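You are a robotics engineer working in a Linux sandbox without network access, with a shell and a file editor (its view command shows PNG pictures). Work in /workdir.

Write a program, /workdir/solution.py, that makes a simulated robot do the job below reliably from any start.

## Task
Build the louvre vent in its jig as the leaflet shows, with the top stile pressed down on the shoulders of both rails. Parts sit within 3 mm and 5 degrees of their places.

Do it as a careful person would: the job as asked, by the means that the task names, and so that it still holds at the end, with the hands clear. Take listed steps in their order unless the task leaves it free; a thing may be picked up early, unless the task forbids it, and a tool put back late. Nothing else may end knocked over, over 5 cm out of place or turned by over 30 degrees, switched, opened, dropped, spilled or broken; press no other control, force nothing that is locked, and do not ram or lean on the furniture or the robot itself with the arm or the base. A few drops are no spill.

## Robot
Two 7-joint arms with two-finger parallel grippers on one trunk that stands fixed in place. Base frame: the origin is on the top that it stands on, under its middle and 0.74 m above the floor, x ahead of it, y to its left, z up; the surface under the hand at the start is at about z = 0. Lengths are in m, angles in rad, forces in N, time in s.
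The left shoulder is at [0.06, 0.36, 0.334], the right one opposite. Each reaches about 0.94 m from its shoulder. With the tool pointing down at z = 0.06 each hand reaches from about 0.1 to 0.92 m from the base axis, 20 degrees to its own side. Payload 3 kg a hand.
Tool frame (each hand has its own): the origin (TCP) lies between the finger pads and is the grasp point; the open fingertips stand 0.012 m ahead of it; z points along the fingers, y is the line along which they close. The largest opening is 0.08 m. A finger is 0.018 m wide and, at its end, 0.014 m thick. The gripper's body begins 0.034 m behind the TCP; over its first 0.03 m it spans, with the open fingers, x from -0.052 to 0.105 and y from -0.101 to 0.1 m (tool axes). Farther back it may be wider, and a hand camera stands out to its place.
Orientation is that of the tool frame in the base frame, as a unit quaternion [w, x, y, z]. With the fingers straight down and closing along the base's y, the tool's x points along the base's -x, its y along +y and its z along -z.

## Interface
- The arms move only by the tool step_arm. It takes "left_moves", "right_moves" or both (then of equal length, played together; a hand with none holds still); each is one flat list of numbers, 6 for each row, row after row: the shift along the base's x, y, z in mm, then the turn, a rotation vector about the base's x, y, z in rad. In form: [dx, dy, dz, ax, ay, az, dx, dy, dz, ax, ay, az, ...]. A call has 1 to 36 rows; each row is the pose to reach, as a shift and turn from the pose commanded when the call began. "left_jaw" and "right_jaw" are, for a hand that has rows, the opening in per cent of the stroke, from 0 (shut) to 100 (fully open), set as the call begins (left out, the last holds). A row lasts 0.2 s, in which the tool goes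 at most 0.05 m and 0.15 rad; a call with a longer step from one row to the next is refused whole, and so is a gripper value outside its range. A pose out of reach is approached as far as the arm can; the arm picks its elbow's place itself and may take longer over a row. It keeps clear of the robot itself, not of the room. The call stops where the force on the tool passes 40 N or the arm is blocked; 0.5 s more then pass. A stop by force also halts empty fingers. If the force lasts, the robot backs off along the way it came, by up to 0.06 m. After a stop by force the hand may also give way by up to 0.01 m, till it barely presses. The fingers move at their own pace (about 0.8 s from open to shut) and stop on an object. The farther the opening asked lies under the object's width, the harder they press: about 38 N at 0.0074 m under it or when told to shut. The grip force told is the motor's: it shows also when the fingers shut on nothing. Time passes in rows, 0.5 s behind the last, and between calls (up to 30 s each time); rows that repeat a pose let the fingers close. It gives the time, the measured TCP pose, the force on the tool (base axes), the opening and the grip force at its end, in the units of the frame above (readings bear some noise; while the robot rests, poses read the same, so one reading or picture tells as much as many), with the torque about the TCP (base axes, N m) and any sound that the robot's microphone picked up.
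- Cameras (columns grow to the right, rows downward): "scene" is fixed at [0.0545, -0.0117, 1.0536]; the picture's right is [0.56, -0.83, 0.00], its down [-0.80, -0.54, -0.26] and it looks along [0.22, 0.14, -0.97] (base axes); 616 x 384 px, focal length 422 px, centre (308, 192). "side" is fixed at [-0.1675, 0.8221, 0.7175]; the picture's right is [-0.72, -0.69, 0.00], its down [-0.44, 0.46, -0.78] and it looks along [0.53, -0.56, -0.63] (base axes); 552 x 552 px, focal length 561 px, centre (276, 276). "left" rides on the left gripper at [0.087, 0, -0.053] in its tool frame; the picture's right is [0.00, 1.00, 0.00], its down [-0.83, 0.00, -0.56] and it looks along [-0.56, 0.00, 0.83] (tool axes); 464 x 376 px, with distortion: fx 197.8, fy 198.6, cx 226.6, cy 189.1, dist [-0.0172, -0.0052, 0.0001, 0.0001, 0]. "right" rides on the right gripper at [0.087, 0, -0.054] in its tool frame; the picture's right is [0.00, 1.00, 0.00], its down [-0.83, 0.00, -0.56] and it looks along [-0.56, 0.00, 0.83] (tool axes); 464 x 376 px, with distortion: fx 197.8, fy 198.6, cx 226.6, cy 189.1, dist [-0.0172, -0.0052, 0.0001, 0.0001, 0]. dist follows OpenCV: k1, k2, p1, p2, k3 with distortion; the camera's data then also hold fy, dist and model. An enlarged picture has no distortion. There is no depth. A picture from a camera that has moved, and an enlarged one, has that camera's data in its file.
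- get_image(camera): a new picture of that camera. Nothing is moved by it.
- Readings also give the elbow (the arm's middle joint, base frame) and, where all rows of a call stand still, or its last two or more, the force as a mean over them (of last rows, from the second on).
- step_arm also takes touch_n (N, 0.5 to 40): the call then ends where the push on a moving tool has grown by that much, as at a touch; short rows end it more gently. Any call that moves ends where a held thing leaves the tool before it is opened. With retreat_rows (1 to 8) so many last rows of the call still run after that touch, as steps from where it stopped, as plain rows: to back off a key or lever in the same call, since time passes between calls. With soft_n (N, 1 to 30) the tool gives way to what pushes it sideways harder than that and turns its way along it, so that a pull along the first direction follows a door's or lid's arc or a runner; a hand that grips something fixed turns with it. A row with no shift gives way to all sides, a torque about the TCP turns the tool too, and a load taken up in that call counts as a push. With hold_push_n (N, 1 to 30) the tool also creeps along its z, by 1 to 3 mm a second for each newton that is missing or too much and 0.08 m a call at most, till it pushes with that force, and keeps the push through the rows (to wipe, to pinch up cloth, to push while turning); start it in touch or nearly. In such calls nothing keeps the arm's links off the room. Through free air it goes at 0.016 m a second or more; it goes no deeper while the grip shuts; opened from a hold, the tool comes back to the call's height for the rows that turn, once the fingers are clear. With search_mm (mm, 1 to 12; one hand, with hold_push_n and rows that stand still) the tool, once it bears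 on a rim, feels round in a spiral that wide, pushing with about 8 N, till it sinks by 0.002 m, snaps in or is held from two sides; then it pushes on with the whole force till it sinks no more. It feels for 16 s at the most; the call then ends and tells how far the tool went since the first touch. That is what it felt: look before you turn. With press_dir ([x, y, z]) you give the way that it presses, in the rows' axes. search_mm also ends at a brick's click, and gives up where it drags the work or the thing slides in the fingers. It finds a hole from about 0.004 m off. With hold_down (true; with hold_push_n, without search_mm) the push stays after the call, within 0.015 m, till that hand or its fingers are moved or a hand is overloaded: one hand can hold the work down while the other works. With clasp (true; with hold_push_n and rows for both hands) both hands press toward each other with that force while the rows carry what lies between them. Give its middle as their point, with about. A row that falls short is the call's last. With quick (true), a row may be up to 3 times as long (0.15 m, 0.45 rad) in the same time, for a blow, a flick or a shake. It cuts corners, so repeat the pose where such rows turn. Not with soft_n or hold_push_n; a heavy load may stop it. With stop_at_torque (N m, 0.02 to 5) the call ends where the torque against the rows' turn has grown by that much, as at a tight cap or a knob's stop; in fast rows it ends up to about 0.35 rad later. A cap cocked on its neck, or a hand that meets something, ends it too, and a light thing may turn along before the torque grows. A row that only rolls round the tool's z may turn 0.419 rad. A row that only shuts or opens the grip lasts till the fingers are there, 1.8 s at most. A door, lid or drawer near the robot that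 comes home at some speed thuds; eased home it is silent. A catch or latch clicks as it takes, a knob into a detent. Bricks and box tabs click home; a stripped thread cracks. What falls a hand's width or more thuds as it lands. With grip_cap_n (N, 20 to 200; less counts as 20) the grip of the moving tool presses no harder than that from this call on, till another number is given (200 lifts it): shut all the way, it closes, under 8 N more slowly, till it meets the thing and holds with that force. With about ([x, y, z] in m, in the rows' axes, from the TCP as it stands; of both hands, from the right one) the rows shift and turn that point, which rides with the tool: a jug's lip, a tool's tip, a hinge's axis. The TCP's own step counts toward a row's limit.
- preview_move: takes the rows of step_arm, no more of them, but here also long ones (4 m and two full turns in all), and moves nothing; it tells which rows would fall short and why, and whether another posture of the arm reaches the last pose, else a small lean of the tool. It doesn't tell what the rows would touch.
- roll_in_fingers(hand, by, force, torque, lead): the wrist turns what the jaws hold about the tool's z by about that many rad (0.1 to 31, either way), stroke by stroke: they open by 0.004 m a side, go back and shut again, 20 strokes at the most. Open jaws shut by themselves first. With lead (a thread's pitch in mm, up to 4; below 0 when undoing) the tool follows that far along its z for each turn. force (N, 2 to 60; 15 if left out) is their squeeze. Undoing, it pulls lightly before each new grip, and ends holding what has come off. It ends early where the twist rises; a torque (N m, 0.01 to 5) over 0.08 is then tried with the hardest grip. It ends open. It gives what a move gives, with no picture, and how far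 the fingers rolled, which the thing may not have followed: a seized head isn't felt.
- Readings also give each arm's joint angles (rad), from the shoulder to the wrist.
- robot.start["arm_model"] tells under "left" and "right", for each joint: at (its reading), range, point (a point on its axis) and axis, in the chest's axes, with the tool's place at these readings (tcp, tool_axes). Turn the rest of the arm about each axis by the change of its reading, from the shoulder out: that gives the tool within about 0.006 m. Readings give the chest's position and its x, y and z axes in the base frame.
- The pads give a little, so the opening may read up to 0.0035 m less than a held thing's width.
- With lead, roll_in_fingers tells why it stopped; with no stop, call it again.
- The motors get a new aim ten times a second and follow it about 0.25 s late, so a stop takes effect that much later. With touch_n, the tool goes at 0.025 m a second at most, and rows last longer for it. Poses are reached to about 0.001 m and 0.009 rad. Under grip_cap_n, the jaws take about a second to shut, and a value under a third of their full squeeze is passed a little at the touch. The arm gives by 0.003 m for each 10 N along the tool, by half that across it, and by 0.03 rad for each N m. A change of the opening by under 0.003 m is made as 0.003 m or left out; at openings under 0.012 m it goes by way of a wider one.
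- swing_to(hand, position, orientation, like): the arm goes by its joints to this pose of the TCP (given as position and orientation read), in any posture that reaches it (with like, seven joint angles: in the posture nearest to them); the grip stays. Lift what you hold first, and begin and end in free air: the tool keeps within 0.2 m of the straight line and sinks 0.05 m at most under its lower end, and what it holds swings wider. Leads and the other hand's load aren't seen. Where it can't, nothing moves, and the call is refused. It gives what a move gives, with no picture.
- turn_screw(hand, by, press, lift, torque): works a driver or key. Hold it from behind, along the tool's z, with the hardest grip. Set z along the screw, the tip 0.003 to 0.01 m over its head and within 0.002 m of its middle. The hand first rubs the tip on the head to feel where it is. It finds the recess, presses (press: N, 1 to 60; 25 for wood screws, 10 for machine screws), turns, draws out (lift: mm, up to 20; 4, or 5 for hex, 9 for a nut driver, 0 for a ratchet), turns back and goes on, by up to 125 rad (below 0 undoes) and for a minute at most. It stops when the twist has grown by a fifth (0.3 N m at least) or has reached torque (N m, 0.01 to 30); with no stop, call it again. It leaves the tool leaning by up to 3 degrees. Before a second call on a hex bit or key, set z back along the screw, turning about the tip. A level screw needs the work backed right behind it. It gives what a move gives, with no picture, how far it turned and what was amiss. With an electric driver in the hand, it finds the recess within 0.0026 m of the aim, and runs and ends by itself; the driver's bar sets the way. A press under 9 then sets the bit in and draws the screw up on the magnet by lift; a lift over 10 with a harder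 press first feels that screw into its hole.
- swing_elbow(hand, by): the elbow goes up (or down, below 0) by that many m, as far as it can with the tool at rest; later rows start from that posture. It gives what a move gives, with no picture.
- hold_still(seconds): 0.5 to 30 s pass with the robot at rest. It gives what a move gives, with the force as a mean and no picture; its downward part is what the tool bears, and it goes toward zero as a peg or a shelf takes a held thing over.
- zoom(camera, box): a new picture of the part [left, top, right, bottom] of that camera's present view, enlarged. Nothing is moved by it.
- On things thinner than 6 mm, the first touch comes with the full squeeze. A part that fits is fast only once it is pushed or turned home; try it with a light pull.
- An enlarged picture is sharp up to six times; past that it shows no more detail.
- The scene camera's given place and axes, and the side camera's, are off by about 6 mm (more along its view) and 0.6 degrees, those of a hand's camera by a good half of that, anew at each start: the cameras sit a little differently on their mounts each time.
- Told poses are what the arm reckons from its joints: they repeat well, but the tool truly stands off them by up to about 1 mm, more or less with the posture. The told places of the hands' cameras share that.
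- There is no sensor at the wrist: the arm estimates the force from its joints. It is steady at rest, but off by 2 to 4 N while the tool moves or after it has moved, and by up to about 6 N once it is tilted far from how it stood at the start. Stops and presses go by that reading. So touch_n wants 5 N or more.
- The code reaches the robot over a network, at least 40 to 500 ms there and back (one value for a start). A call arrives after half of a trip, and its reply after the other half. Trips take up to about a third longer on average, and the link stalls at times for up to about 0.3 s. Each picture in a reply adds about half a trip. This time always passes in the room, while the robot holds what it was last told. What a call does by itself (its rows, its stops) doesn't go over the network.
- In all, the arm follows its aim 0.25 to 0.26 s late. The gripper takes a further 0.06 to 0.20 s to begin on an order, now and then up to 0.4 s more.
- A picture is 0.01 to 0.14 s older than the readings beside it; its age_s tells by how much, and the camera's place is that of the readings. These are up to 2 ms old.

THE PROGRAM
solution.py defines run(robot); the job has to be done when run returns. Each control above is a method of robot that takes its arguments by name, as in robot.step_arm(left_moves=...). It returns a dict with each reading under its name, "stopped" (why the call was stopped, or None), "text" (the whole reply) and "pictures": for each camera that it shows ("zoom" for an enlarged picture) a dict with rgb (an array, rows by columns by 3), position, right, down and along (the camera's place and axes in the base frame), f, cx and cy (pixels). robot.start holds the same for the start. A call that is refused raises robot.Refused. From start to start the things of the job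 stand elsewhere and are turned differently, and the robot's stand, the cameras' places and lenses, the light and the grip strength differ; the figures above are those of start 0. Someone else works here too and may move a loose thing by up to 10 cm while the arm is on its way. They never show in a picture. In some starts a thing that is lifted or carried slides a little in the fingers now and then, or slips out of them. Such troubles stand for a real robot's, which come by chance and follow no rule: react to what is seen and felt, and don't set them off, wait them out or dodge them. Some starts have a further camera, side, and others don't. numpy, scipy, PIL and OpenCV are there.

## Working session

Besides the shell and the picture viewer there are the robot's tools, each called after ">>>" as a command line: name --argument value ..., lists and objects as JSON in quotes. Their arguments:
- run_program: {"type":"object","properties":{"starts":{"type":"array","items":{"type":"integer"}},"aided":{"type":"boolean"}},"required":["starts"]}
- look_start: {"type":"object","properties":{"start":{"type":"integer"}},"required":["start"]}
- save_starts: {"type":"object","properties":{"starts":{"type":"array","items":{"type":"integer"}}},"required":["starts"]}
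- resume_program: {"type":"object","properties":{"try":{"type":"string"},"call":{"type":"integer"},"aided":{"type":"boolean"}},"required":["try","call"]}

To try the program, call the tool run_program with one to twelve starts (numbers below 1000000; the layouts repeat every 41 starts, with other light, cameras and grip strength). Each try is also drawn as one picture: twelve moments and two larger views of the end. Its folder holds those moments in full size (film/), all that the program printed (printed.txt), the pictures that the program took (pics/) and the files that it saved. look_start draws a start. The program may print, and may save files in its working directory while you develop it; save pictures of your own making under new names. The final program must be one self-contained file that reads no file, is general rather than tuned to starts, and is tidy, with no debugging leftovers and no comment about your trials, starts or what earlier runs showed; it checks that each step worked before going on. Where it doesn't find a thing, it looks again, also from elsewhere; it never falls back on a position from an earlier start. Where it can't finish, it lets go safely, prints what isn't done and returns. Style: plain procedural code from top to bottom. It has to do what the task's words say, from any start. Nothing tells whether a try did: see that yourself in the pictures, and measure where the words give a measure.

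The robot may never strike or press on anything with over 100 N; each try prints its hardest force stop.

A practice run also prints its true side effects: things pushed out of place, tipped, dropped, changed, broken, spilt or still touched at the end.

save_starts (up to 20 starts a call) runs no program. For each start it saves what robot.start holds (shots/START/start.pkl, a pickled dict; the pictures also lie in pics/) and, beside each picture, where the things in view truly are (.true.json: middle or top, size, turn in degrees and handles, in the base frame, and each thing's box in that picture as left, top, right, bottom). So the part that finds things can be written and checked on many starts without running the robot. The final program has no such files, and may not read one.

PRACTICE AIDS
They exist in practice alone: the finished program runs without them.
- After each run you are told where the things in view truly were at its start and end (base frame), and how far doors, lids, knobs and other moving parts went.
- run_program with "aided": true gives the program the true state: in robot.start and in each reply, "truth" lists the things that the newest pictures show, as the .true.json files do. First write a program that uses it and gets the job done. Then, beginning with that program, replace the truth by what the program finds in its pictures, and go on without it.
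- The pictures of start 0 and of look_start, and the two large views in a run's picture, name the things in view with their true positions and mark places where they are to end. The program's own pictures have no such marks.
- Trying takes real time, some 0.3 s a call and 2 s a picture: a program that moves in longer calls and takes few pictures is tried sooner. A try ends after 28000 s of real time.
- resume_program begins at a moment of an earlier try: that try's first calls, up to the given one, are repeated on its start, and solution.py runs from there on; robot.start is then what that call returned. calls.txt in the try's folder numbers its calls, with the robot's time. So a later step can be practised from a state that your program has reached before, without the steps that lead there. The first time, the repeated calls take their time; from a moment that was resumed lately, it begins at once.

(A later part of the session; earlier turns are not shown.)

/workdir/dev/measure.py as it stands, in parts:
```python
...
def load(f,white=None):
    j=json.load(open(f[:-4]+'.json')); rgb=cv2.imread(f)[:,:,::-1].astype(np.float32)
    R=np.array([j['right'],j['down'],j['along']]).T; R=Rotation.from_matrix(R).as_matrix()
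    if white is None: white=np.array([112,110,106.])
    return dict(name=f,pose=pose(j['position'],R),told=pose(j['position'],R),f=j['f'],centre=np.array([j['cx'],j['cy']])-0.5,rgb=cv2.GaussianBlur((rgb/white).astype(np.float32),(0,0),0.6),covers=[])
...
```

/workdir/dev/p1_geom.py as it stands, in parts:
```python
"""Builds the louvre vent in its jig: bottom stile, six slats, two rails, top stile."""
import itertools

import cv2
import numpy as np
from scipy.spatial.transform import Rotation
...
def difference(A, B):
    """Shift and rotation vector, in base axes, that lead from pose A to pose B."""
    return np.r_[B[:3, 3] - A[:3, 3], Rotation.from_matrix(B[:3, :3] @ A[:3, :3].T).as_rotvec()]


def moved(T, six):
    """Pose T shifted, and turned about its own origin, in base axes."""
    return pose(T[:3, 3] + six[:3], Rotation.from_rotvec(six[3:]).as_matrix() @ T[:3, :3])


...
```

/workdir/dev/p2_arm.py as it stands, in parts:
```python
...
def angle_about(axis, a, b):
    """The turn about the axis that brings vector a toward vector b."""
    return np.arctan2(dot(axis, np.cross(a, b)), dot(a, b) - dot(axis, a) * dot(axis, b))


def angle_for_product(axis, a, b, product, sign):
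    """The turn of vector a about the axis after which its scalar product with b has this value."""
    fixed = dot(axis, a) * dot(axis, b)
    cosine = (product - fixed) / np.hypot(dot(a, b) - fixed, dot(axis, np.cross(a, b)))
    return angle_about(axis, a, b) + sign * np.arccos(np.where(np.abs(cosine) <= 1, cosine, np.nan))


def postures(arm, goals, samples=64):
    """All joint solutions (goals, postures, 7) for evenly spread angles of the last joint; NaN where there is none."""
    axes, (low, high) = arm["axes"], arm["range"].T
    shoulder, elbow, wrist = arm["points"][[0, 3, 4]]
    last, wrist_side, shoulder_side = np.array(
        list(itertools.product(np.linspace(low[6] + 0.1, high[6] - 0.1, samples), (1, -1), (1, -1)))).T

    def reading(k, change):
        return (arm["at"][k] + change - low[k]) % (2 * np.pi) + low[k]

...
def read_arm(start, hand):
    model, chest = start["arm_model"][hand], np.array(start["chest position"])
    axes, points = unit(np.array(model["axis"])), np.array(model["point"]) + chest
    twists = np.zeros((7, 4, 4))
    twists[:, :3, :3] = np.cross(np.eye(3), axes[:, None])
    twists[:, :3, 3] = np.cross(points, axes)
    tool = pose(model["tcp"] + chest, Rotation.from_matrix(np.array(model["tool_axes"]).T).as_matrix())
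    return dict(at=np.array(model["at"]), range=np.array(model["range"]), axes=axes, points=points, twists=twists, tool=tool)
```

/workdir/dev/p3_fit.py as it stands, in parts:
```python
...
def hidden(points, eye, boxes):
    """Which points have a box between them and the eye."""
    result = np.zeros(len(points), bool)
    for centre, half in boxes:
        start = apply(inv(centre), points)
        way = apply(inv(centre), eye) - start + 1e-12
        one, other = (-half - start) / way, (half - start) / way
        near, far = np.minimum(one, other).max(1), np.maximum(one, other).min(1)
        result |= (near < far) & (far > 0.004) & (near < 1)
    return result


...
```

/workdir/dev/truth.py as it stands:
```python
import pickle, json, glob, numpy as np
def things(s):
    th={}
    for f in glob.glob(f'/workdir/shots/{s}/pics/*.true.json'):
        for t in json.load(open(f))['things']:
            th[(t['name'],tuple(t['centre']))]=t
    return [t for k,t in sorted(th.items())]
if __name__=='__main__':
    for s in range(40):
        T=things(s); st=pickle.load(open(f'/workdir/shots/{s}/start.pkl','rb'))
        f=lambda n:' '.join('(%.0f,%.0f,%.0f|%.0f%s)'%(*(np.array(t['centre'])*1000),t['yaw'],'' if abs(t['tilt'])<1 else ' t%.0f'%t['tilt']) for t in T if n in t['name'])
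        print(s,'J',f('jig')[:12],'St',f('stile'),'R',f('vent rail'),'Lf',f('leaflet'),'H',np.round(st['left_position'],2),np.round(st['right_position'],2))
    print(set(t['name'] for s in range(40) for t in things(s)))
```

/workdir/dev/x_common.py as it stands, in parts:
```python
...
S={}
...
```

```bash
mkdir -p /workdir/src; cd /workdir/src; cat > a_geom.py <<'E'
"""Builds the louvre vent in its jig: bottom stile, six slats, two rails, top stile.

The hand cameras find each thing by its colour and measure it by laying a model on its edges.
Every grip and way is planned against boxes that stand for the things and the robot.
"""
import itertools
from types import SimpleNamespace as Record

import cv2
import numpy as np
from scipy.optimize import least_squares
from scipy.sparse.csgraph import dijkstra
from scipy.spatial.transform import Rotation

MM = 0.001
DEG = np.pi / 180
X, Y, Z = np.eye(3)


class Setback(Exception):
    """A step did not work out."""


# ---------------------------------------------------------------- poses (4 x 4 matrices, singly or in arrays)

def pose(position=(0, 0, 0), axes=np.eye(3)):
    T = np.zeros(np.broadcast_shapes(np.shape(position)[:-1], np.shape(axes)[:-2]) + (4, 4))
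    T[..., :3, :3], T[..., :3, 3], T[..., 3, 3] = axes, position, 1
    return T


def rotation(vector):
    return Rotation.from_rotvec(np.reshape(vector, (-1, 3))).as_matrix().reshape(np.shape(vector)[:-1] + (3, 3))


def shift(x=0.0, y=0.0, z=0.0):
    return pose(np.stack(np.broadcast_arrays(x, y, z), -1))


def turn(axis, angle):
    return pose(axes=rotation(np.multiply.outer(angle, axis)))


def flat(x, y, z, yaw):
    return shift(x, y, z) @ turn(Z, yaw)


def inv(T):
    return np.linalg.inv(T)


def apply(T, points):
    return np.asarray(points, float) @ T[..., :3, :3].swapaxes(-1, -2) + (T[:3, 3] if T.ndim == 2 else T[..., None, :3, 3])


def difference(A, B):
    """Shift and rotation vector, in base axes, that lead from pose A to pose B."""
    way = B[..., :3, 3] - A[..., :3, 3]
    twist = Rotation.from_matrix((B[..., :3, :3] @ A[..., :3, :3].swapaxes(-1, -2)).reshape(-1, 3, 3)).as_rotvec()
    return np.concatenate([way, twist.reshape(way.shape)], -1)


def moved(T, six):
    """Pose T shifted, and turned about its own origin, in base axes."""
    return pose(T[..., :3, 3] + six[..., :3], rotation(six[..., 3:]) @ T[..., :3, :3])


def raised(T, height):
    return shift(z=height) @ T


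def length(v):
    return np.linalg.norm(v, axis=-1)


def unit(v):
    return v / length(v)[..., None]


def dot(a, b):
    return np.sum(a * b, axis=-1)


def axes_along(z, near_y):
    """Axes with this z, and y as near as can be to the given direction."""
    x = unit(np.cross(near_y, z))
    return np.stack([x, np.cross(unit(z), x), unit(z)], -1)


# ---------------------------------------------------------------- boxes: poses with half sizes and a rounding in the last row

FAR = 0.03


def box(T, half, rounding=0.0):
    return np.vstack([T[:3], np.r_[half, rounding]])


def block(x, y, z, rounding=0.0):
    limits = np.array([x, y, z])
    return box(pose(limits.mean(1)), np.ptp(limits, axis=1) / 2, rounding)


def rod(start, end, radius):
    way = np.subtract(end, start)
    return box(pose(start + way / 2, axes_along(way, np.array([0.36, 0.48, 0.8]))), (0, 0, length(way) / 2), radius)


def carried(T, boxes):
    """The boxes in the base frame when their own frame is at T."""
    result = T[..., None, :, :3] @ boxes[..., :3, :]
    result[..., :3, 3] += T[..., None, :3, 3]
    result[..., 3, :] = boxes[..., 3, :]
    return result


def clearance(bodies, obstacles):
    """The least distance between two sets of boxes, up to FAR; below 0 where they overlap."""
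    A, B = np.broadcast_arrays(bodies[..., :, None, :, :], obstacles[..., None, :, :, :])
    offset = np.einsum("...i,...ij->...j", A[..., :3, 3] - B[..., :3, 3], B[..., :3, :3])
    size = (length(bodies[..., 3, :3]) + bodies[..., 3, 3])[..., None] + B[..., 3, 3]
    near = length(np.maximum(np.abs(offset) - B[..., 3, :3], 0)) - size < FAR
    A, B, offset = A[near], B[near], offset[near]
    edges = A[:, :3, :3].swapaxes(1, 2) @ B[:, :3, :3]
    on_a = offset
    for _ in range(3):
        on_b = np.clip(on_a, -B[:, 3, :3], B[:, 3, :3])
        on_a = offset + np.einsum("ni,nij->nj", np.clip(dot(edges, (on_b - offset)[:, None]), -A[:, 3, :3], A[:, 3, :3]), edges)
    crossed = np.cross(edges[:, :, None], np.eye(3)).reshape(-1, 9, 3)
    axes = unit(np.concatenate([np.broadcast_to(np.eye(3), edges.shape), edges, crossed, (on_a - on_b)[:, None]], 1) + 1e-9)
    apart = np.abs(axes @ offset[..., None]) - np.abs(axes) @ B[:, 3, :3, None] - np.abs(axes @ edges.swapaxes(1, 2)) @ A[:, 3, :3, None]
    gaps = np.full(near.shape, FAR)
    gaps[near] = apart.max((1, 2)) - A[:, 3, 3] - B[:, 3, 3]
    return gaps.min((-1, -2), initial=FAR)


def hidden(points, eye, boxes):
    """Which points have a box between them and the eye."""
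    result = np.zeros(len(points), bool)
    for cover in boxes:
        start, half = (points - cover[:3, 3]) @ cover[:3, :3], cover[3, :3] + cover[3, 3]
        way = (eye - points) @ cover[:3, :3] + 1e-12
        one, other = (-half - start) / way, (half - start) / way
        near, far = np.minimum(one, other).max(1), np.maximum(one, other).min(1)
        result |= (near < far) & (far > 0.004) & (near < 1)
    return result
E
cat > b_kit.py <<'E'


# ---------------------------------------------------------------- the kit, measured in mm

CORNERS = np.array([[1, 1], [-1, 1], [-1, -1], [1, -1]])
SIDES = np.array([[0, 1, 0], [-1, 0, 0], [0, -1, 0], [1, 0, 0]])


def ring(z, half_x, half_y):
    return np.c_[CORNERS * [half_x, half_y], np.full(4, z)] * MM


def solid_edges(sections):
    """Edges (start, end, normals of both faces) of a stack of rectangles (z, half x, half y)."""
    rings = [ring(*section) for section in sections]
    faces = [[-Z] * 4]
    for low, high in zip(rings, rings[1:]):
        faces.append([unit(np.cross(low[(k + 1) % 4] - low[k], high[k] - low[k])) for k in range(4)])
    faces.append([Z] * 4)
    edges = []
    for i, k in itertools.product(range(len(rings)), range(4)):
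        edges.append([rings[i][k], rings[i][(k + 1) % 4], faces[i][k], faces[i + 1][k]])
        if i:
            edges.append([rings[i - 1][k], rings[i][k], faces[i][k - 1], faces[i][k]])
    return np.array(edges)


def hole_edges(mouth, half_x, half_y):
    """Rim and throat of a chamfered hole that opens along the z of the pose 'mouth'."""
    rim, throat = ring(0, half_x + 2, half_y + 2), ring(-2, half_x, half_y)
    edges = []
    for k in range(4):
        slope = unit(Z - SIDES[k])
        edges.append([rim[k], rim[(k + 1) % 4], Z, slope])
        edges.append([throat[k], throat[(k + 1) % 4], slope, -SIDES[k]])
    edges = np.array(edges) @ mouth[:3, :3].T
    edges[:, :2] += mouth[:3, 3]
    return edges


def grips(closing, approach, width, face, depths, offsets, tilts):
    """Rows of (tool pose in the part's frame, width, cost) for fingers that reach 'depth' past a face of the part."""
    found = []
    for side, flip, depth, offset, tilt in itertools.product((1, -1), (1, -1), depths, offsets, tilts):
        tip = 12 * np.cos(tilt * DEG) + 9 * np.sin(abs(tilt) * DEG)
        position = np.cross(closing, approach) * offset - side * approach * (face - depth + tip)
        cost = abs(tilt) / 40 + abs(offset) / 80 + 0.4 * (max(depths) - depth) / max(depths)
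        found.append((pose(position * MM, axes_along(side * approach, flip * closing)) @ turn(Y, tilt * DEG), width * MM, cost))
    return found


def shape(name, colour, solids, holes=(), holds=()):
    """A model of convex solids, with holes (mouth, half x, half y) in the first of them, and the grips that hold it."""
    groups = [solid_edges(sections) for sections in solids] + [hole_edges(*hole) for hole in holes]
    counts = [len(group) for group in groups]
    boxes = []
    for sections in solids:
        z, half_x, half_y = np.array(sections).T * MM
        boxes.append(box(shift(z=(z[0] + z[-1]) / 2), (half_x.max(), half_y.max(), (z[-1] - z[0]) / 2)))
    model = Record(name=name, colour=colour, edges=np.concatenate(groups), boxes=np.array(boxes),
                   owner=np.repeat(list(range(len(solids))) + [0] * len(holes), counts),
                   hollow=np.repeat(np.arange(len(groups)) >= len(solids), counts))
    model.half = np.abs(model.edges[:, 0]).max(0)
    model.grips, model.widths, model.grip_costs = [np.array([hold[k] for hold in holds]) for k in range(3)]
    return model


def mirrored(sections):
    return [(-z, half_x, half_y) for z, half_x, half_y in sections[::-1]]


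TILTS = (0, -15, 15, -30, 30, -45, 45)
SLOTS = [flat((k - 2.5) * 30 * MM, 0, 12 * MM, 45 * DEG) for k in range(6)]
MORTISES = [shift(side * 112 * MM, 0, 12 * MM) for side in (-1, 1)]
RACK_SLOTS = [shift(x * MM, y * MM, 33 * MM) for x in (-42.3, 42.3) for y in (-52.3, 0, 52.3)]
STILE_HOLES = [(slot, 14.1, 3.1) for slot in SLOTS] + [(mortise, 10.1, 6.1) for mortise in MORTISES]
TENON = [(55, 10, 6), (75.8, 10, 6), (79, 7.7, 3.7)]
SLAT_END = [(76.5, 14, 3), (79, 12.3, 1.25)]

STILE = shape("stile", "wood", [[(-12, 130, 17), (12, 130, 17)]],
              STILE_HOLES + [(turn(Y, np.pi) @ mouth @ turn(Z, -2 * np.arctan2(mouth[1, 0], mouth[0, 0])), a, b) for mouth, a, b in STILE_HOLES],
              grips(Y, Z, 34, 12, (10, 18), (0, -30, 30, -70, 70, -110, 110), TILTS[:5])
              + grips(Z, Y, 24, 17, (22,), (0, -60, 60, -90, 90), TILTS[:5]))
RAIL = shape("rail", "wood", [[(-55, 18, 17), (55, 18, 17)], TENON, mirrored(TENON)], (),
             grips(Y, Z, 12, 79, (22,), (0,), TILTS)
             + grips(X, Y, 36, 17, (18, 28), (0, -20, 20, -40, 40), TILTS)
             + grips(Y, X, 34, 18, (18, 28), (0, -20, 20, -40, 40), TILTS))
SLAT = shape("slat", "slat", [mirrored(SLAT_END) + SLAT_END], (),
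             grips(Y, Z, 6, 79, (20,), (0, -4, 4), TILTS)
             + grips(X, Z, 28, 79, (20,), (0,), TILTS[:3])
             + grips(X, Y, 28, 3, (5.2, 12), (0, -25, 25, -45, 45, -65, 65), TILTS[:3])
             + grips(Y, X, 6, 14, (22,), (0, -25, 25, -45, 45, -65, 65), TILTS))
JIG = shape("jig", "green", [[(0, 155, 35), (23.7, 155, 35)]], [(shift(z=23.7 * MM), 130.5, 17.5)])
RACK = shape("slat rack", "green", [[(0, 70.5, 70.5), (33, 70.5, 70.5)]])
STAND = shape("rail stand", "green", [[(0, 28, 65), (30, 28, 65)]], [(shift(0, y * MM, 30 * MM), 10.2, 6.3) for y in (-40, 40)])
LEAFLET = shape("leaflet", "paper", [[(-4, 163, 210), (0, 163, 210)]])
LEAFLET_LEAN = turn(Y, -54 * DEG) @ shift(163 * MM)
E
cat > c_arm.py <<'E'


# ---------------------------------------------------------------- the robot's shape and kinematics

MOUNT = pose((0.087, 0, -0.0535), axes_along(np.array([-0.562, 0, 0.827]), -X))
GRIPPER = np.array([block((-0.009, 0.009), (0, 0.014), (-0.006, 0.012)), block((-0.009, 0.009), (-0.014, 0), (-0.006, 0.012)),
                    block((-0.0105, 0.0105), (0.002, 0.021), (-0.034, -0.012)), block((-0.0105, 0.0105), (-0.021, -0.002), (-0.034, -0.012)),
                    block((-0.022, 0.022), (-0.101, 0.101), (-0.1, -0.036), 0.006),
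                    block((-0.052, 0), (-0.02, 0.02), (-0.1, -0.04), 0.006),
                    block((0, 0.115), (-0.022, 0.022), (-0.1, -0.037), 0.006)])
SURROUNDINGS = np.array([block((-1, 2), (-2, 2), (-1, 0)),
                         block((-0.13, 0.07), (-0.045, 0.045), (0, 0.11), 0.005), rod((0, 0, 0.1), (-0.25, 0, 1.0), 0.04),
                         block((-1, -0.38), (-2, 2), (0, 2)), block((1.0, 2), (-2, 2), (0, 2)),
                         block((-1, 2), (-2, -0.62), (0, 0.3)), block((-1, 2), (0.92, 2), (0, 2)), block((-1, 2), (-2, -0.92), (0, 2))])


def read_arm(start, name):
    """The arm's joint axes and links, in the posture of its model."""
    model, chest = start["arm_model"][name], np.array(start["chest position"])
    axes, points = unit(np.array(model["axis"])), np.array(model["point"]) + chest
    twists = np.zeros((7, 4, 4))
    twists[:, :3, :3], twists[:, :3, 3] = np.cross(np.eye(3), axes[:, None]), np.cross(points, axes)
    tool = pose(model["tcp"] + chest, Rotation.from_matrix(np.array(model["tool_axes"]).T).as_matrix())
    shoulder, _, upper, elbow, wrist, _, flange = points
    forearm = unit(axes[4] * dot(axes[4], wrist - elbow))
    links = [(2, shoulder - 0.07 * axes[1], shoulder + 0.07 * axes[1], 0.065), (3, shoulder, upper, 0.07),
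             (4, elbow - 0.055 * axes[3], elbow + 0.055 * axes[3], 0.07), (5, wrist - 0.38 * forearm, wrist, 0.065),
             (5, wrist - 0.16 * forearm - 0.06 * axes[5], wrist - 0.08 * axes[5], 0.055),
             (6, wrist, flange, 0.06), (7, *apply(tool, [(0, 0, -0.24), (0, 0, -0.13)]), 0.055),
             (7, *apply(tool, [(0, -0.06, -0.125), (0, 0.06, -0.125)]), 0.04)]
    foot = shoulder * [1, 1, 0]
    return Record(name=name, at=np.array(model["at"]), range=np.array(model["range"]), axes=axes, points=points, twists=twists, tool=tool,
                  link_numbers=[link[0] for link in links], links=np.array([rod(*link[1:]) for link in links]),
                  base=np.array([rod(foot, shoulder, 0.08), box(pose(foot + [-0.07, 0, 0]), (0.09, 0.11, 0.07))]),
                  correction=np.eye(4), white=None, load=None, grip=None, width=0.0)


def joint_motion(arm, k, reading):
    """How joint k moves what lies beyond it."""
    angle, twist = (reading - arm.at[k])[..., None, None], arm.twists[k]
    return np.eye(4) + np.sin(angle) * twist + (1 - np.cos(angle)) * (twist @ twist)


def link_motions(arm, joints):
    """How the base and the seven links have moved."""
    motions = [np.broadcast_to(np.eye(4), joints.shape[:-1] + (4, 4))]
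    for k in range(7):
        motions.append(motions[-1] @ joint_motion(arm, k, joints[..., k]))
    return np.stack(motions, -3)


def tool_at(arm, joints):
    return link_motions(arm, joints)[..., 7, :, :] @ arm.tool


def link_boxes(arm, joints):
    return carried(link_motions(arm, joints)[..., arm.link_numbers, :, :], arm.links[:, None])[..., 0, :, :]


def gripper_boxes(tool, opening):
    boxes = np.tile(GRIPPER, np.shape(opening) + (1, 1, 1))
    boxes[..., :4, 1, 3] += np.multiply.outer(opening, [0.5, -0.5, 0.5, -0.5])
    return carried(tool, boxes)


def angle_about(axis, a, b):
    """The turn about the axis that brings vector a toward vector b."""
    return np.arctan2(dot(axis, np.cross(a, b)), dot(a, b) - dot(axis, a) * dot(axis, b))


def angle_for_product(axis, a, b, product, sign):
    """The turn of vector a about the axis after which its scalar product with b has this value."""
    fixed = dot(axis, a) * dot(axis, b)
    cosine = (product - fixed) / np.hypot(dot(a, b) - fixed, dot(axis, np.cross(a, b)))
    return angle_about(axis, a, b) + sign * np.arccos(np.where(np.abs(cosine) <= 1, cosine, np.nan))


def postures(arm, goals):
    """All joint solutions (goals, postures, 7) for evenly spread angles of the last joint; NaN where there is none."""
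    axes, (low, high) = arm.axes, arm.range.T
    shoulder, elbow, wrist = arm.points[[0, 3, 4]]
    last, wrist_side, shoulder_side = np.array(list(itertools.product(np.linspace(low[6] + 0.1, high[6] - 0.1, 48), (1, -1), (1, -1)))).T

    def reading(k, change):
        return (arm.at[k] + change - low[k]) % (2 * np.pi) + low[k]

    def turned(k, value):
        return joint_motion(arm, k, value)[..., :3, :3]

    def times(matrix, vector):
        return (matrix @ vector[..., None])[..., 0]

    link6 = (goals @ inv(arm.tool))[:, None] @ joint_motion(arm, 6, 2 * arm.at[6] - last)
    span = link6[..., :3, :3] @ wrist + link6[..., :3, 3] - shoulder
    forearm, upper = wrist - elbow, shoulder - elbow
    q4 = reading(3, angle_for_product(axes[3], forearm, upper, (forearm @ forearm + upper @ upper - dot(span, span)) / 2, -1))
    span4 = forearm - times(turned(3, q4).swapaxes(-1, -2), upper)
    span6 = times(link6[..., :3, :3].swapaxes(-1, -2), span)
    q6 = reading(5, angle_for_product(axes[5], span6, axes[4], span4 @ axes[4], wrist_side))
    q5 = reading(4, angle_about(axes[4], times(turned(5, q6), span6), span4))
    link3 = link6[..., :3, :3] @ (turned(3, q4) @ turned(4, q5) @ turned(5, q6)).swapaxes(-1, -2)
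    q2 = reading(1, angle_for_product(axes[1], axes[2], axes[0], link3 @ axes[2] @ axes[0], shoulder_side))
    q1 = reading(0, angle_about(axes[0], turned(1, q2) @ axes[2], link3 @ axes[2]))
    q3 = reading(2, angle_about(axes[2], axes[1], (turned(0, q1) @ turned(1, q2)).swapaxes(-1, -2) @ link3 @ axes[1]))
    return np.stack([q1, q2, q3, q4, q5, q6, np.broadcast_to(last, q1.shape)], -1)


def follow(arm, joints, goals):
    """The joints after the tool has gone straight to the goals with the least motion; NaN where it cannot."""
    valid = np.isfinite(joints).all(-1)
    joints = np.where(valid[..., None], joints, arm.at)
    for _ in range(6):
        motions = link_motions(arm, joints)
        tool = motions[..., 7, :, :] @ arm.tool
        axes = dot(motions[..., :7, :3, :3], arm.axes[:, None])
        points = dot(motions[..., :7, :3, :3], arm.points[:, None]) + motions[..., :7, :3, 3]
        effect = np.concatenate([np.cross(axes, tool[..., None, :3, 3] - points), axes], -1)
        error = difference(tool, goals)
        step = effect @ np.linalg.solve(effect.swapaxes(-1, -2) @ effect + 1e-5 * np.eye(6), error[..., None])
        joints = joints + np.clip(step[..., 0], -0.3, 0.3)
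    return np.where((valid & (length(error) < MM))[..., None], joints, np.nan)


def strain(arm, joints):
    """A cost that grows as the joints near their ends or leave the plain posture; infinite where they cannot be."""
    low, high = arm.range.T
    spare = np.minimum(joints - low - [0, 0, 0, 0.5, 0, 0, 0], high - joints)
    cost = np.sum(0.012 / np.maximum(spare, 0.01) ** 2, -1) + joints ** 2 @ [0.05, 0, 0.1, 0, 0.1, 0, 0]
    return np.where(spare.min(-1) > 0.07, cost, np.inf)
E
cat a_geom.py b_kit.py c_arm.py > ../dev/lib.py; cd ../dev; cat > t_body.py <<'E'
from lib import *
import pickle,sys
def draw_boxes(im,p,boxes,col,k):
    R=np.array([p['right'],p['down'],p['along']])
    def pr(P):
        c=(P-p['position'])@R.T; return (np.array([p['cx'],p['cy']])+p['f']*c[:,:2]/np.maximum(c[:,2:],0.05))*k
    sph=unit(np.random.default_rng(0).normal(size=(200,3)))
    for b in boxes:
        C=np.array(list(itertools.product((-1,1),repeat=3)))*b[3,:3]@b[:3,:3].T+b[:3,3]
        P=(C[:,None]+sph*b[3,3]).reshape(-1,3)
        if (((P-p['position'])@R[2])<0.05).any(): continue
        cv2.polylines(im,[cv2.convexHull(np.round(pr(P)).astype(np.int32))],True,col,1,cv2.LINE_AA)
if __name__=='__main__':
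  ims=[]
  for s,c in [(0,'side'),(27,'scene'),(27,'side'),(22,'scene'),(3,'side'),(16,'scene')]:
    st=pickle.load(open(f'../shots/{s}/start.pkl','rb'))
    if c not in st['pictures']: c='scene'
    p=st['pictures'][c]; k=750/p['rgb'].shape[1]; im=cv2.resize(p['rgb'][:,:,::-1],None,fx=k,fy=k)
    for h in ('left','right'):
        a=read_arm(st,h); q=np.array(st[h+'_joint angles'])
        draw_boxes(im,p,link_boxes(a,q),(0,0,255),k); draw_boxes(im,p,a.base,(255,0,0),k); draw_boxes(im,p,gripper_boxes(tool_at(a,q),0.08),(0,255,0),k)
    draw_boxes(im,p,SURROUNDINGS[1:2],(0,255,255),k); draw_boxes(im,p,np.array([rod((0,0,0.1),(-0.125,0,0.55),0.04)]),(0,255,255),k)
    o=np.zeros((560,750,3),np.uint8); o[:min(560,im.shape[0])]=im[:560,:750]; ims.append(o)
  cv2.imwrite('../view/g.png',np.vstack([np.hstack(ims[i:i+2]) for i in (0,2,4)]))
E
python3 t_body.py
```

```text
(no output)
```

View /workdir/view/g.png

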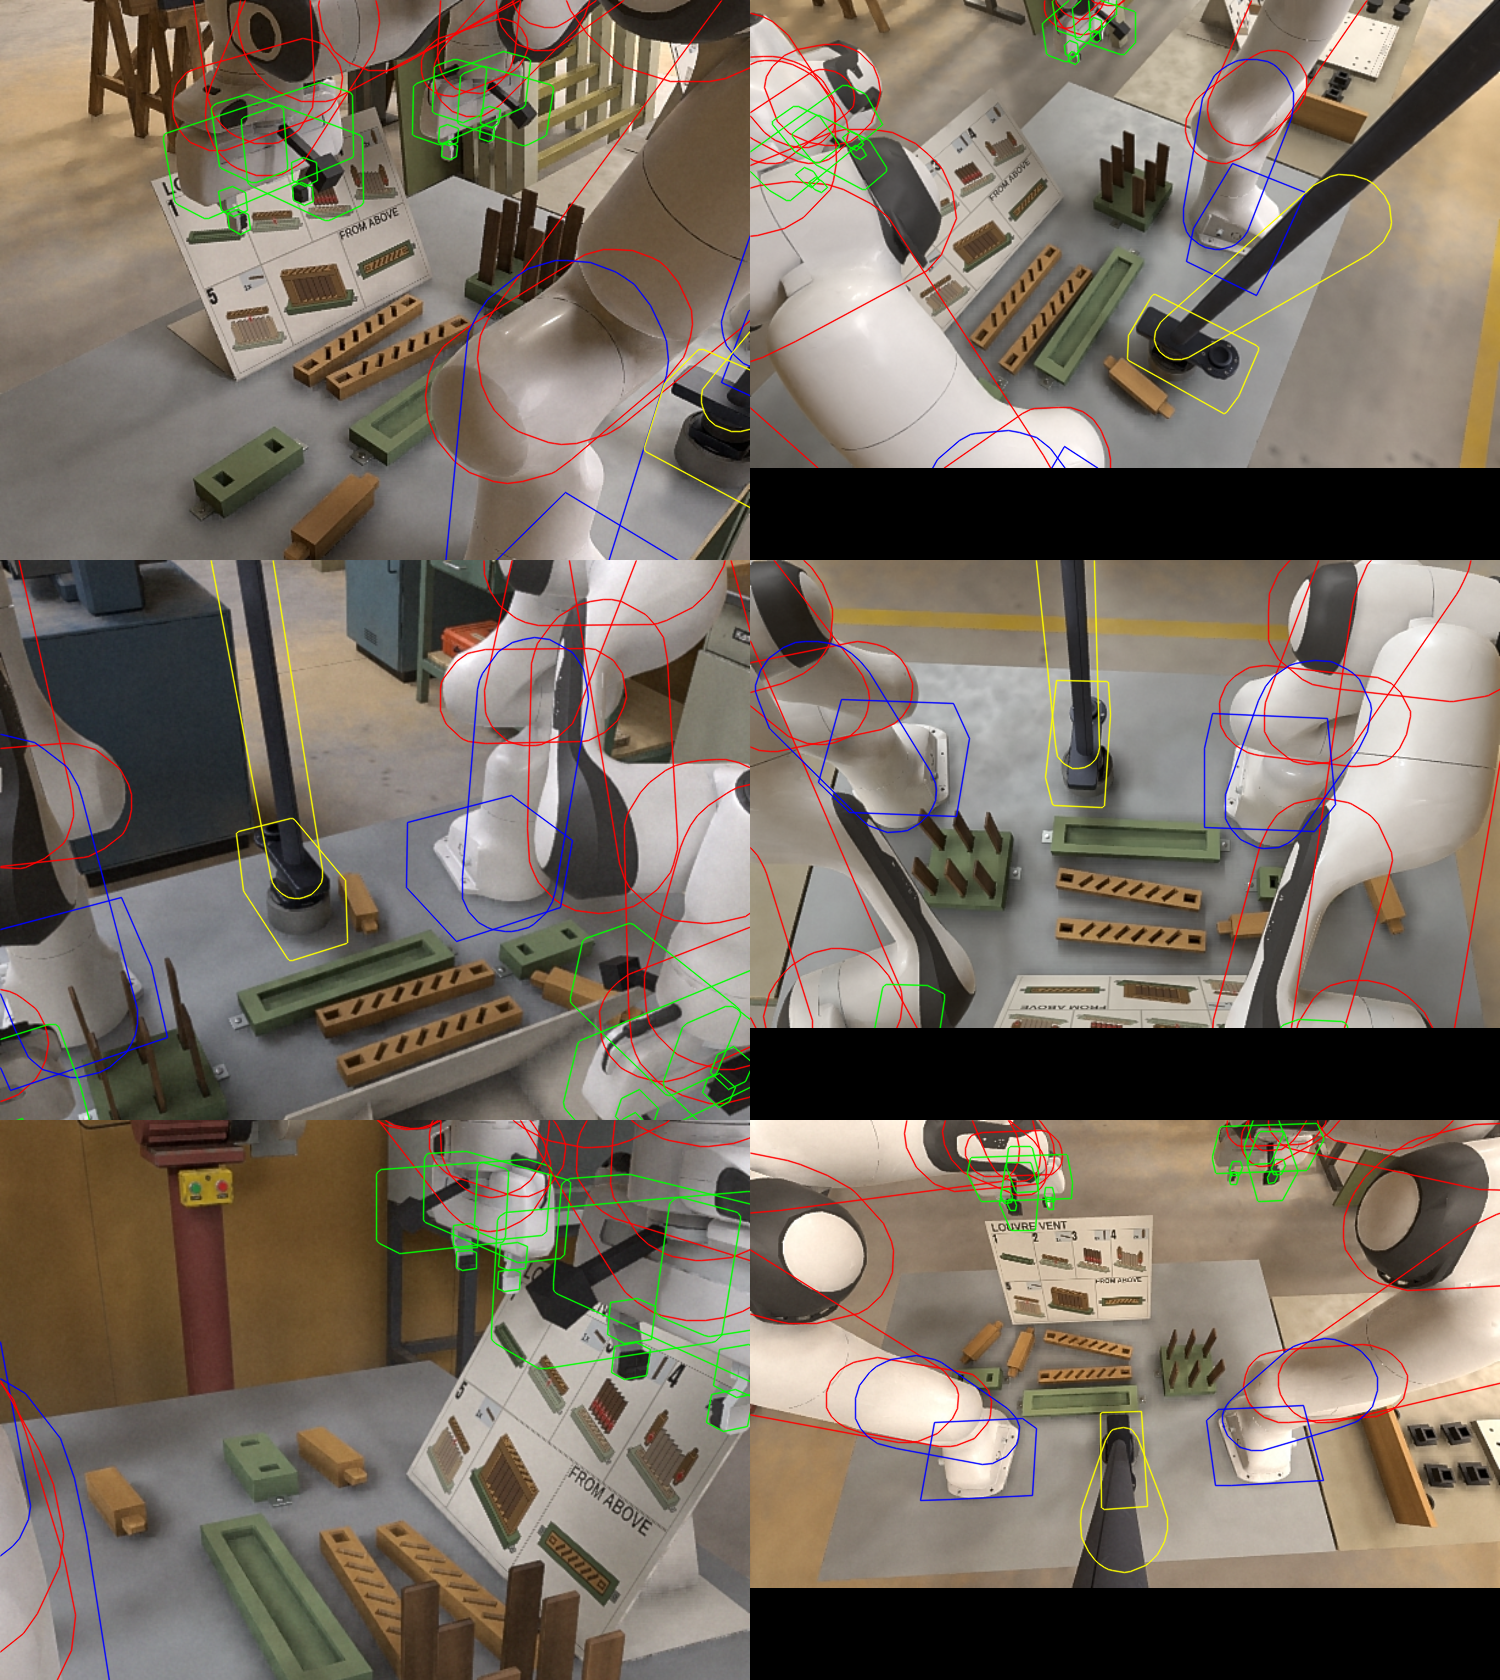

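```bash
cd /workdir/src; python3 - <<'E'
import re
s=open('a_geom.py').read()
s=s.replace("from types import SimpleNamespace as Record\n","")
s=s.replace('''class Setback(Exception):''','''class Record:
    """A bundle of named values."""

    def __init__(self, **fields):
        self.__dict__.update(fields)


class Setback(Exception):''')
open('a_geom.py','w').write(s)
s=open('c_arm.py').read()
s=s.replace("(-0.25, 0, 1.0)","(-0.2, 0, 1.0)")
s=s.replace("""             (5, wrist - 0.16 * forearm - 0.06 * axes[5], wrist - 0.08 * axes[5], 0.055),
""","""             (5, wrist - 0.2 * forearm - 0.05 * axes[5], wrist - 0.075 * axes[5], 0.055),
             (5, wrist - 0.2 * forearm + 0.05 * axes[5], wrist + 0.075 * axes[5], 0.055),
""")
open('c_arm.py','w').write(s)
s=open('b_kit.py').read()
s=s.replace('''LEAFLET_LEAN = turn(Y, -54 * DEG) @ shift(163 * MM)
''','''LEAFLET_LEAN = turn(Y, -54 * DEG) @ shift(163 * MM)
LEAFLET.boxes = np.array([block((-0.163, 0.163), (-0.215, 0.215), (-0.02, 0), 0.002), block((-0.163, 0.1), (-0.2, 0.2), (-0.17, 0))])

HALF_TURNS = np.array([np.eye(4), turn(Z, np.pi), turn(X, np.pi), turn(Y, np.pi)])
STILE.symmetries, RAIL.symmetries, SLAT.symmetries = HALF_TURNS[:2], HALF_TURNS, HALF_TURNS
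''')
open('b_kit.py','w').write(s)
E
cat > d_plan.py <<'E'


# ---------------------------------------------------------------- planning

BACK_OFF = 0.07
LIFT = 0.06
HOVER = 0.015
LYING_THINGS = block((-1, 2), (-2, 2), (-1, 0.038))[None]


def boxes_of(things):
    return np.concatenate([np.zeros((0, 4, 4))] + [carried(thing.pose, thing.model.boxes) for thing in things])


def obstacles_for(job, arm, without=None):
    """What stands in this arm's way while the other one is parked."""
    things = [thing for thing in job.things if thing is not without]
    return np.concatenate([SURROUNDINGS, boxes_of(things), arm.other.base, link_boxes(arm.other, arm.other.park)[:2]])


def body_clearance(arm, joints, hand, obstacles):
    """Room between the arm's links and the obstacles, and between the arm's own parts. 'hand' holds boxes in the tool frame."""
    links = link_boxes(arm, joints)
    own = np.concatenate([np.broadcast_to(arm.base, joints.shape[:-1] + arm.base.shape), links[..., :4, :, :]], -3)
    return np.minimum.reduce([clearance(links, obstacles), clearance(carried(tool_at(arm, joints), hand), own),
                              clearance(links[..., 3:, :, :], own[..., :3, :, :])])


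def crowding(gap, least=0.0):
    """A cost for little room, infinite for too little."""
    return np.where(gap > least, 1.5 * np.exp(-np.maximum(gap - least, 0) / 0.006), np.inf)


def along(paths, steps=4):
    """More poses between those of each path."""
    share = np.arange(steps)[:, None] / steps
    between = moved(paths[:, :-1, None], share * difference(paths[:, :-1], paths[:, 1:])[:, :, None])
    return np.concatenate([between.reshape(len(paths), -1, 4, 4), paths[:, -1:]], 1)


def add_postures(arm, paths, costs, obstacles, most=200):
    """Finds the best posture for each of the cheapest tool paths. Gives the whole costs, and the joints along each path."""
    total, joints = np.full(len(paths), np.inf), np.full(paths.shape[:2] + (7,), np.nan)
    chosen = np.argsort(costs)[:min(most, np.isfinite(costs).sum())]
    if len(chosen):
        solutions = postures(arm, paths[chosen, 0])
        ranks = np.argsort(strain(arm, solutions), 1)[:, [0, 2, 5, 10, 18, 30]]
        tried = [np.take_along_axis(solutions, ranks[..., None], 1)]
        for k in range(1, paths.shape[1]):
            tried.append(follow(arm, tried[-1], paths[chosen, k, None]))
        tried = np.stack(tried, 2)
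        effort = strain(arm, tried).max(2) + 0.1 * np.abs(tried[:, :, 0] - arm.joints).max(-1)
        good = np.isfinite(effort)
        effort[~good] = np.inf
        effort[good] += crowding(body_clearance(arm, tried[good], GRIPPER[4:], obstacles).min(1), 0.008)
        total[chosen], joints[chosen] = costs[chosen] + effort.min(1), tried[np.arange(len(chosen)), effort.argmin(1)]
    return total, joints


def plan_picks(job, arm, part):
    """For each grip of the part: its cost, the opening to come with and the joints to start from."""
    model, obstacles = part.model, obstacles_for(job, arm, part)
    tools = part.pose @ model.grips
    paths = np.stack([tools @ shift(z=-BACK_OFF), tools, raised(tools, LIFT)], 1)
    costs, openings = np.full(len(tools), np.inf), model.widths.copy()
    usable = np.flatnonzero(tools[:, 2, 2] < -0.2)
    for spare, risk in ((0.018, 0.0), (0.012, 0.3), (0.007, 1.0)):
        opening = model.widths[usable] + spare
        hands = gripper_boxes(along(paths[usable]), opening[:, None])
        cost = model.grip_costs[usable] + risk + crowding(clearance(hands, obstacles[1:]).min(1))
        cost[(clearance(hands[:, 4], obstacles[:1]) < 0) | (clearance(hands[:, 4], boxes_of([part])) < 0.002)] = np.inf
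        better = cost < costs[usable]
        costs[usable[better]], openings[usable[better]] = cost[better], opening[better]
    costs, joints = add_postures(arm, paths, costs + 1 + tools[:, 2, 2], obstacles)
    return Record(costs=costs, openings=openings, joints=joints[:, 0])


def plan_puts(job, arm, part, seats, depth, grips, widths, lean):
    """For each grip: the cost of lowering the part by 'depth' into the best seat, that seat, the way in and its first joints."""
    model, obstacles = part.model, obstacles_for(job, arm, part)
    seats = (seats[:, None] @ model.symmetries).reshape(-1, 4, 4)
    ways = np.array([[0.045, 0, 0], [-0.045, 0, 0], [0, 0.045, 0], [0, -0.045, 0]]) if depth else np.zeros((1, 3))
    hovers = np.repeat(raised(seats, depth + HOVER), len(ways), 0)
    entries = raised(hovers @ pose(np.tile(ways, (len(seats), 1))), 0.04 if depth < 0.02 else 0.005)
    seats = np.repeat(seats, len(ways), 0)
    entry_costs = crowding(clearance(carried(entries, model.boxes), obstacles), 0.012)
    entry_costs[clearance(carried(along(np.stack([entries, hovers], 1)), model.boxes), obstacles).min(1) < 0.003] = np.inf

    upright = (seats[:, None] @ grips)[..., 2, 2]
    s, g = np.nonzero((upright < -np.cos(lean)) & np.isfinite(entry_costs)[:, None])
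    plan = Record(costs=np.full(len(grips), np.inf), seats={}, entries={}, joints={})
    if len(s):
        tools = seats[s] @ grips[g]
        paths = np.stack([entries[s] @ grips[g], hovers[s] @ grips[g], tools, tools @ shift(z=-0.05)], 1)
        gaps = clearance(gripper_boxes(paths, widths[g, None] + 0.004), obstacles)
        off_centre = length((tools - seats[s])[:, :2, 3])
        costs = entry_costs[s] + 0.5 * crowding(gaps.min(1), -0.002) + crowding(gaps[:, 0], 0.008) + 10 * (1 + upright[s, g]) + 15 * off_centre
        costs, joints = add_postures(arm, paths, costs, obstacles)
        for k in np.argsort(-costs):
            plan.costs[g[k]], plan.seats[g[k]], plan.entries[g[k]], plan.joints[g[k]] = costs[k], seats[s[k]], entries[s[k]], joints[k, 0]
    return plan


def plan_meeting(job, giver, part, given, taken):
    """Where one hand can pass the part to the other: the cost, and the joints that both start from."""
    model, arms, random = part.model, (giver, giver.other), np.random.default_rng(0)
    meetings = pose(random.uniform((0.25, -0.35, 0.14), (0.6, 0.45, 0.4), (20000, 3)), Rotation.random(20000, random_state=0).as_matrix())
    tools = [meetings @ model.grips[given], meetings @ model.grips[taken]]
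    wrists = [apply(tool, [(0, 0, -0.21)])[:, 0] for tool in tools]
    over_work = np.exp(-(length((meetings - job.jig.pose)[:, :2, 3]) / 0.25) ** 2)
    costs = 6 * meetings[:, 2, 3] + 1.5 * over_work
    guess = costs + 8 * np.maximum(0.2 - (wrists[0] - wrists[1])[:, 1] * np.sign(giver.points[0, 1]), 0)
    for arm, tool, wrist in zip(arms, tools, wrists):
        guess += 60 * (length(wrist - arm.points[0]) - 0.52) ** 2 + 20 * np.maximum(0.24 - wrist[:, 2], 0) + 3 * np.maximum(tool[:, 2, 2], 0)
    chosen = np.argsort(guess)[:250]
    costs = costs[chosen] + crowding(clearance(carried(meetings[chosen], model.boxes), obstacles_for(job, giver, part)), 0.02)
    joints = []
    for arm, tool, backs in zip(arms, tools, ((0, -BACK_OFF), (-BACK_OFF, 0))):
        paths, obstacles = tool[chosen, None] @ shift(z=np.array(backs)), obstacles_for(job, arm, part)
        costs = costs + crowding(clearance(gripper_boxes(paths, 0.06), obstacles).min(1), 0.02)
        costs, found = add_postures(arm, paths, costs, obstacles)
        joints.append(found)
    good = np.flatnonzero(np.isfinite(costs))
    giving, taking = joints[0][good, :, None], joints[1][good, None]
    for arm, these, those in ((arms[0], giving, taking), (arms[1], taking, giving)):
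        body = np.concatenate([link_boxes(arm.other, those), gripper_boxes(tool_at(arm.other, those), 0.06)], -3)
        costs[good] += crowding(clearance(link_boxes(arm, these), body).min((1, 2)), 0.008)
    best = np.argmin(costs)
    return Record(cost=costs[best], giver=joints[0][best, 0], taker=joints[1][best, 0])


def plan_transfer(job, part, seats, depth):
    """The cheapest way to bring the part into one of the seats, with one hand or from hand to hand. None if there is none."""
    model, plans = part.model, []
    picks = {arm: plan_picks(job, arm, part) for arm in job.arms}
    puts = {arm: plan_puts(job, arm, part, seats, depth, model.grips, model.widths, 33 * DEG).costs for arm in job.arms}

    def plan(arm, given, cost, taken=None, meeting=None):
        return Record(arm=arm, given=given, opening=picks[arm].openings[given], joints=picks[arm].joints[given], cost=cost, taken=taken, meeting=meeting)

    for arm in job.arms:
        costs = picks[arm].costs + puts[arm]
        plans.append(plan(arm, costs.argmin(), costs.min()))
    pairs = []
    for arm in job.arms:
        given, taken = np.flatnonzero(np.isfinite(picks[arm].costs)), np.flatnonzero(np.isfinite(puts[arm.other]))
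        hands = [gripper_boxes(model.grips[k], model.widths[k] + spare) for k, spare in ((given, 0.012), (taken, 0.024))]
        costs = picks[arm].costs[given, None] + puts[arm.other][taken] + model.grip_costs[taken] + 2 * crowding(clearance(hands[0][:, None], hands[1]), 0.012)
        pairs += [(costs[i, j], arm, given[i], taken[j]) for i, j in zip(*np.nonzero(np.isfinite(costs)))]
    pairs.sort(key=lambda pair: pair[0])
    for cost, arm, given, taken in pairs[:8] + pairs[8::max(len(pairs) // 12, 1)]:
        if min(known.cost for known in plans) > cost + 8:
            meeting = plan_meeting(job, arm, part, given, taken)
            plans.append(plan(arm, given, cost + meeting.cost + 2, taken, meeting))
    best = min(plans, key=lambda known: known.cost)
    return best if np.isfinite(best.cost) else None
E
cat a_geom.py b_kit.py c_arm.py d_plan.py > ../dev/lib.py; cd ../dev; cat > world.py <<'E'
from lib import *
import pickle
from truth import things
def down(x,y,z,yaw=0,tilt=0): return flat(x,y,z,yaw*DEG)@turn(Y,tilt*DEG)@pose(axes=np.diag([-1.,1,-1]))
def thing(m,T): return Record(model=m,pose=T,placed=False)
def true_things(s):
    T=things(s); out=[]
    sl=np.array([t['centre'] for t in T if 'slat' in t['name']])
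    c=(sl.max(0)+sl.min(0))/2
    jx=round((c[0]-0.075-0.135)/0.05)*0.05+0.135; jy=round((c[1]+0.3)/0.05)*0.05
    out+=[thing(JIG,flat(jx,jy,0,90*DEG)),thing(RACK,flat(jx+0.075,jy-0.3,0,0)),thing(STAND,flat(jx+0.075,jy+0.29,0,0))]
    for t in T:
        x,y,z=t['centre']; yaw=t['yaw']*DEG
        if 'leaflet' in t['name']: out.append(thing(LEAFLET,flat(x,y,0,yaw+90*DEG)@shift(-0.0965)@LEAFLET_LEAN))
        if 'stile' in t['name']: out.append(thing(STILE,flat(x,y,z,yaw)))
        if 'rail' in t['name']: out.append(thing(RAIL,flat(x,y,z,yaw)@turn(X,t['tilt']*DEG)))
        if 'slat' in t['name']: out.append(thing(SLAT,flat(x,y,z,yaw)))
    return out
def world(s):
    st=pickle.load(open(f'/workdir/shots/{s}/start.pkl','rb'))
    arms=[read_arm(st,h) for h in ('left','right')]; arms[0].other,arms[1].other=arms[1],arms[0]
    for a,sg in zip(arms,(1,-1)):
        Q=postures(a,down(0.33,sg*0.62,0.42,sg*30,0)[None])[0]; a.park=a.joints=Q[np.argmin(strain(a,Q))]
    th=true_things(s)
    return Record(arms=arms,things=th,jig=th[0])
E
cat > t_plan.py <<'E'
from world import *
import sys,time
np.seterr(all='ignore')
for s in map(int,sys.argv[1:]):
    job=world(s); J=job.jig.pose; B=raised(J,0.024); t0=time.time(); line=[]
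    def do(model,seats,depth):
        parts=sorted([t for t in job.things if t.model is model and not t.placed],key=lambda t:length((t.pose-J)[:2,3]))
        part=parts[0]
        p=plan_transfer(job,part,np.array(seats),depth)
        k=0
        if p:
            arm=p.arm if p.taken is None else p.arm.other; g=p.given if p.taken is None else p.taken
            put=plan_puts(job,arm,part,np.array(seats),depth,model.grips[[g]],model.widths[[g]],33*DEG)
            k=int(np.argmin([length((S-put.seats[0])[:3,3]) for S in seats]))
            tilt=lambda T:np.degrees(np.arccos(-T[2,2]))
            line.append('%s%s%.1f(%.0f,%.0f)'%(p.arm.name[0].upper(),'' if p.taken is None else '>',p.cost,tilt(part.pose@model.grips[p.given]),tilt(put.seats[0]@model.grips[g])))
        else: line.append('NONE')
        part.pose=seats.pop(k); part.placed=True
    do(STILE,[B],0.012)
    sl=[B@S@shift(z=0.055) for S in SLOTS[::-1]]
    for k in range(6): do(SLAT,[sl[k]],0.024)
    ra=[B@S@shift(z=0.055) for S in MORTISES]
    for k in range(2): do(RAIL,ra,0.024)
    do(STILE,[raised(B,0.134)],0.024)
    print(s,np.round(J[:2,3],3),' '.join(line),'%.0fs'%(time.time()-t0),flush=True)
E
export OMP_NUM_THREADS=1 OPENBLAS_NUM_THREADS=1; timeout 500 python3 t_plan.py 0 16 27
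```

```text
0 [0.335 0.15 ] R1.3(0,0) R1.0(0,0) R1.1(0,0) R1.2(0,0) R1.1(0,0) L1.3(0,0) R1.0(0,0) L>7.2(nan,0) L>6.8(15,0) NONE 31s
16 [0.135 0.1  ] R2.7(0,0) L>8.0(0,15) R3.2(15,15) L4.7(15,15) L3.1(15,15) R>10.5(75,15) L2.2(0,0) R>7.6(15,0) NONE R1.6(0,0) 25s
27 [0.185 0.   ] R3.6(0,0) L3.5(0,0) L1.8(0,0) L4.1(15,15) L1.5(0,0) NONE L2.0(0,0) NONE L>7.1(15,0) L1.6(0,0) 27s
```

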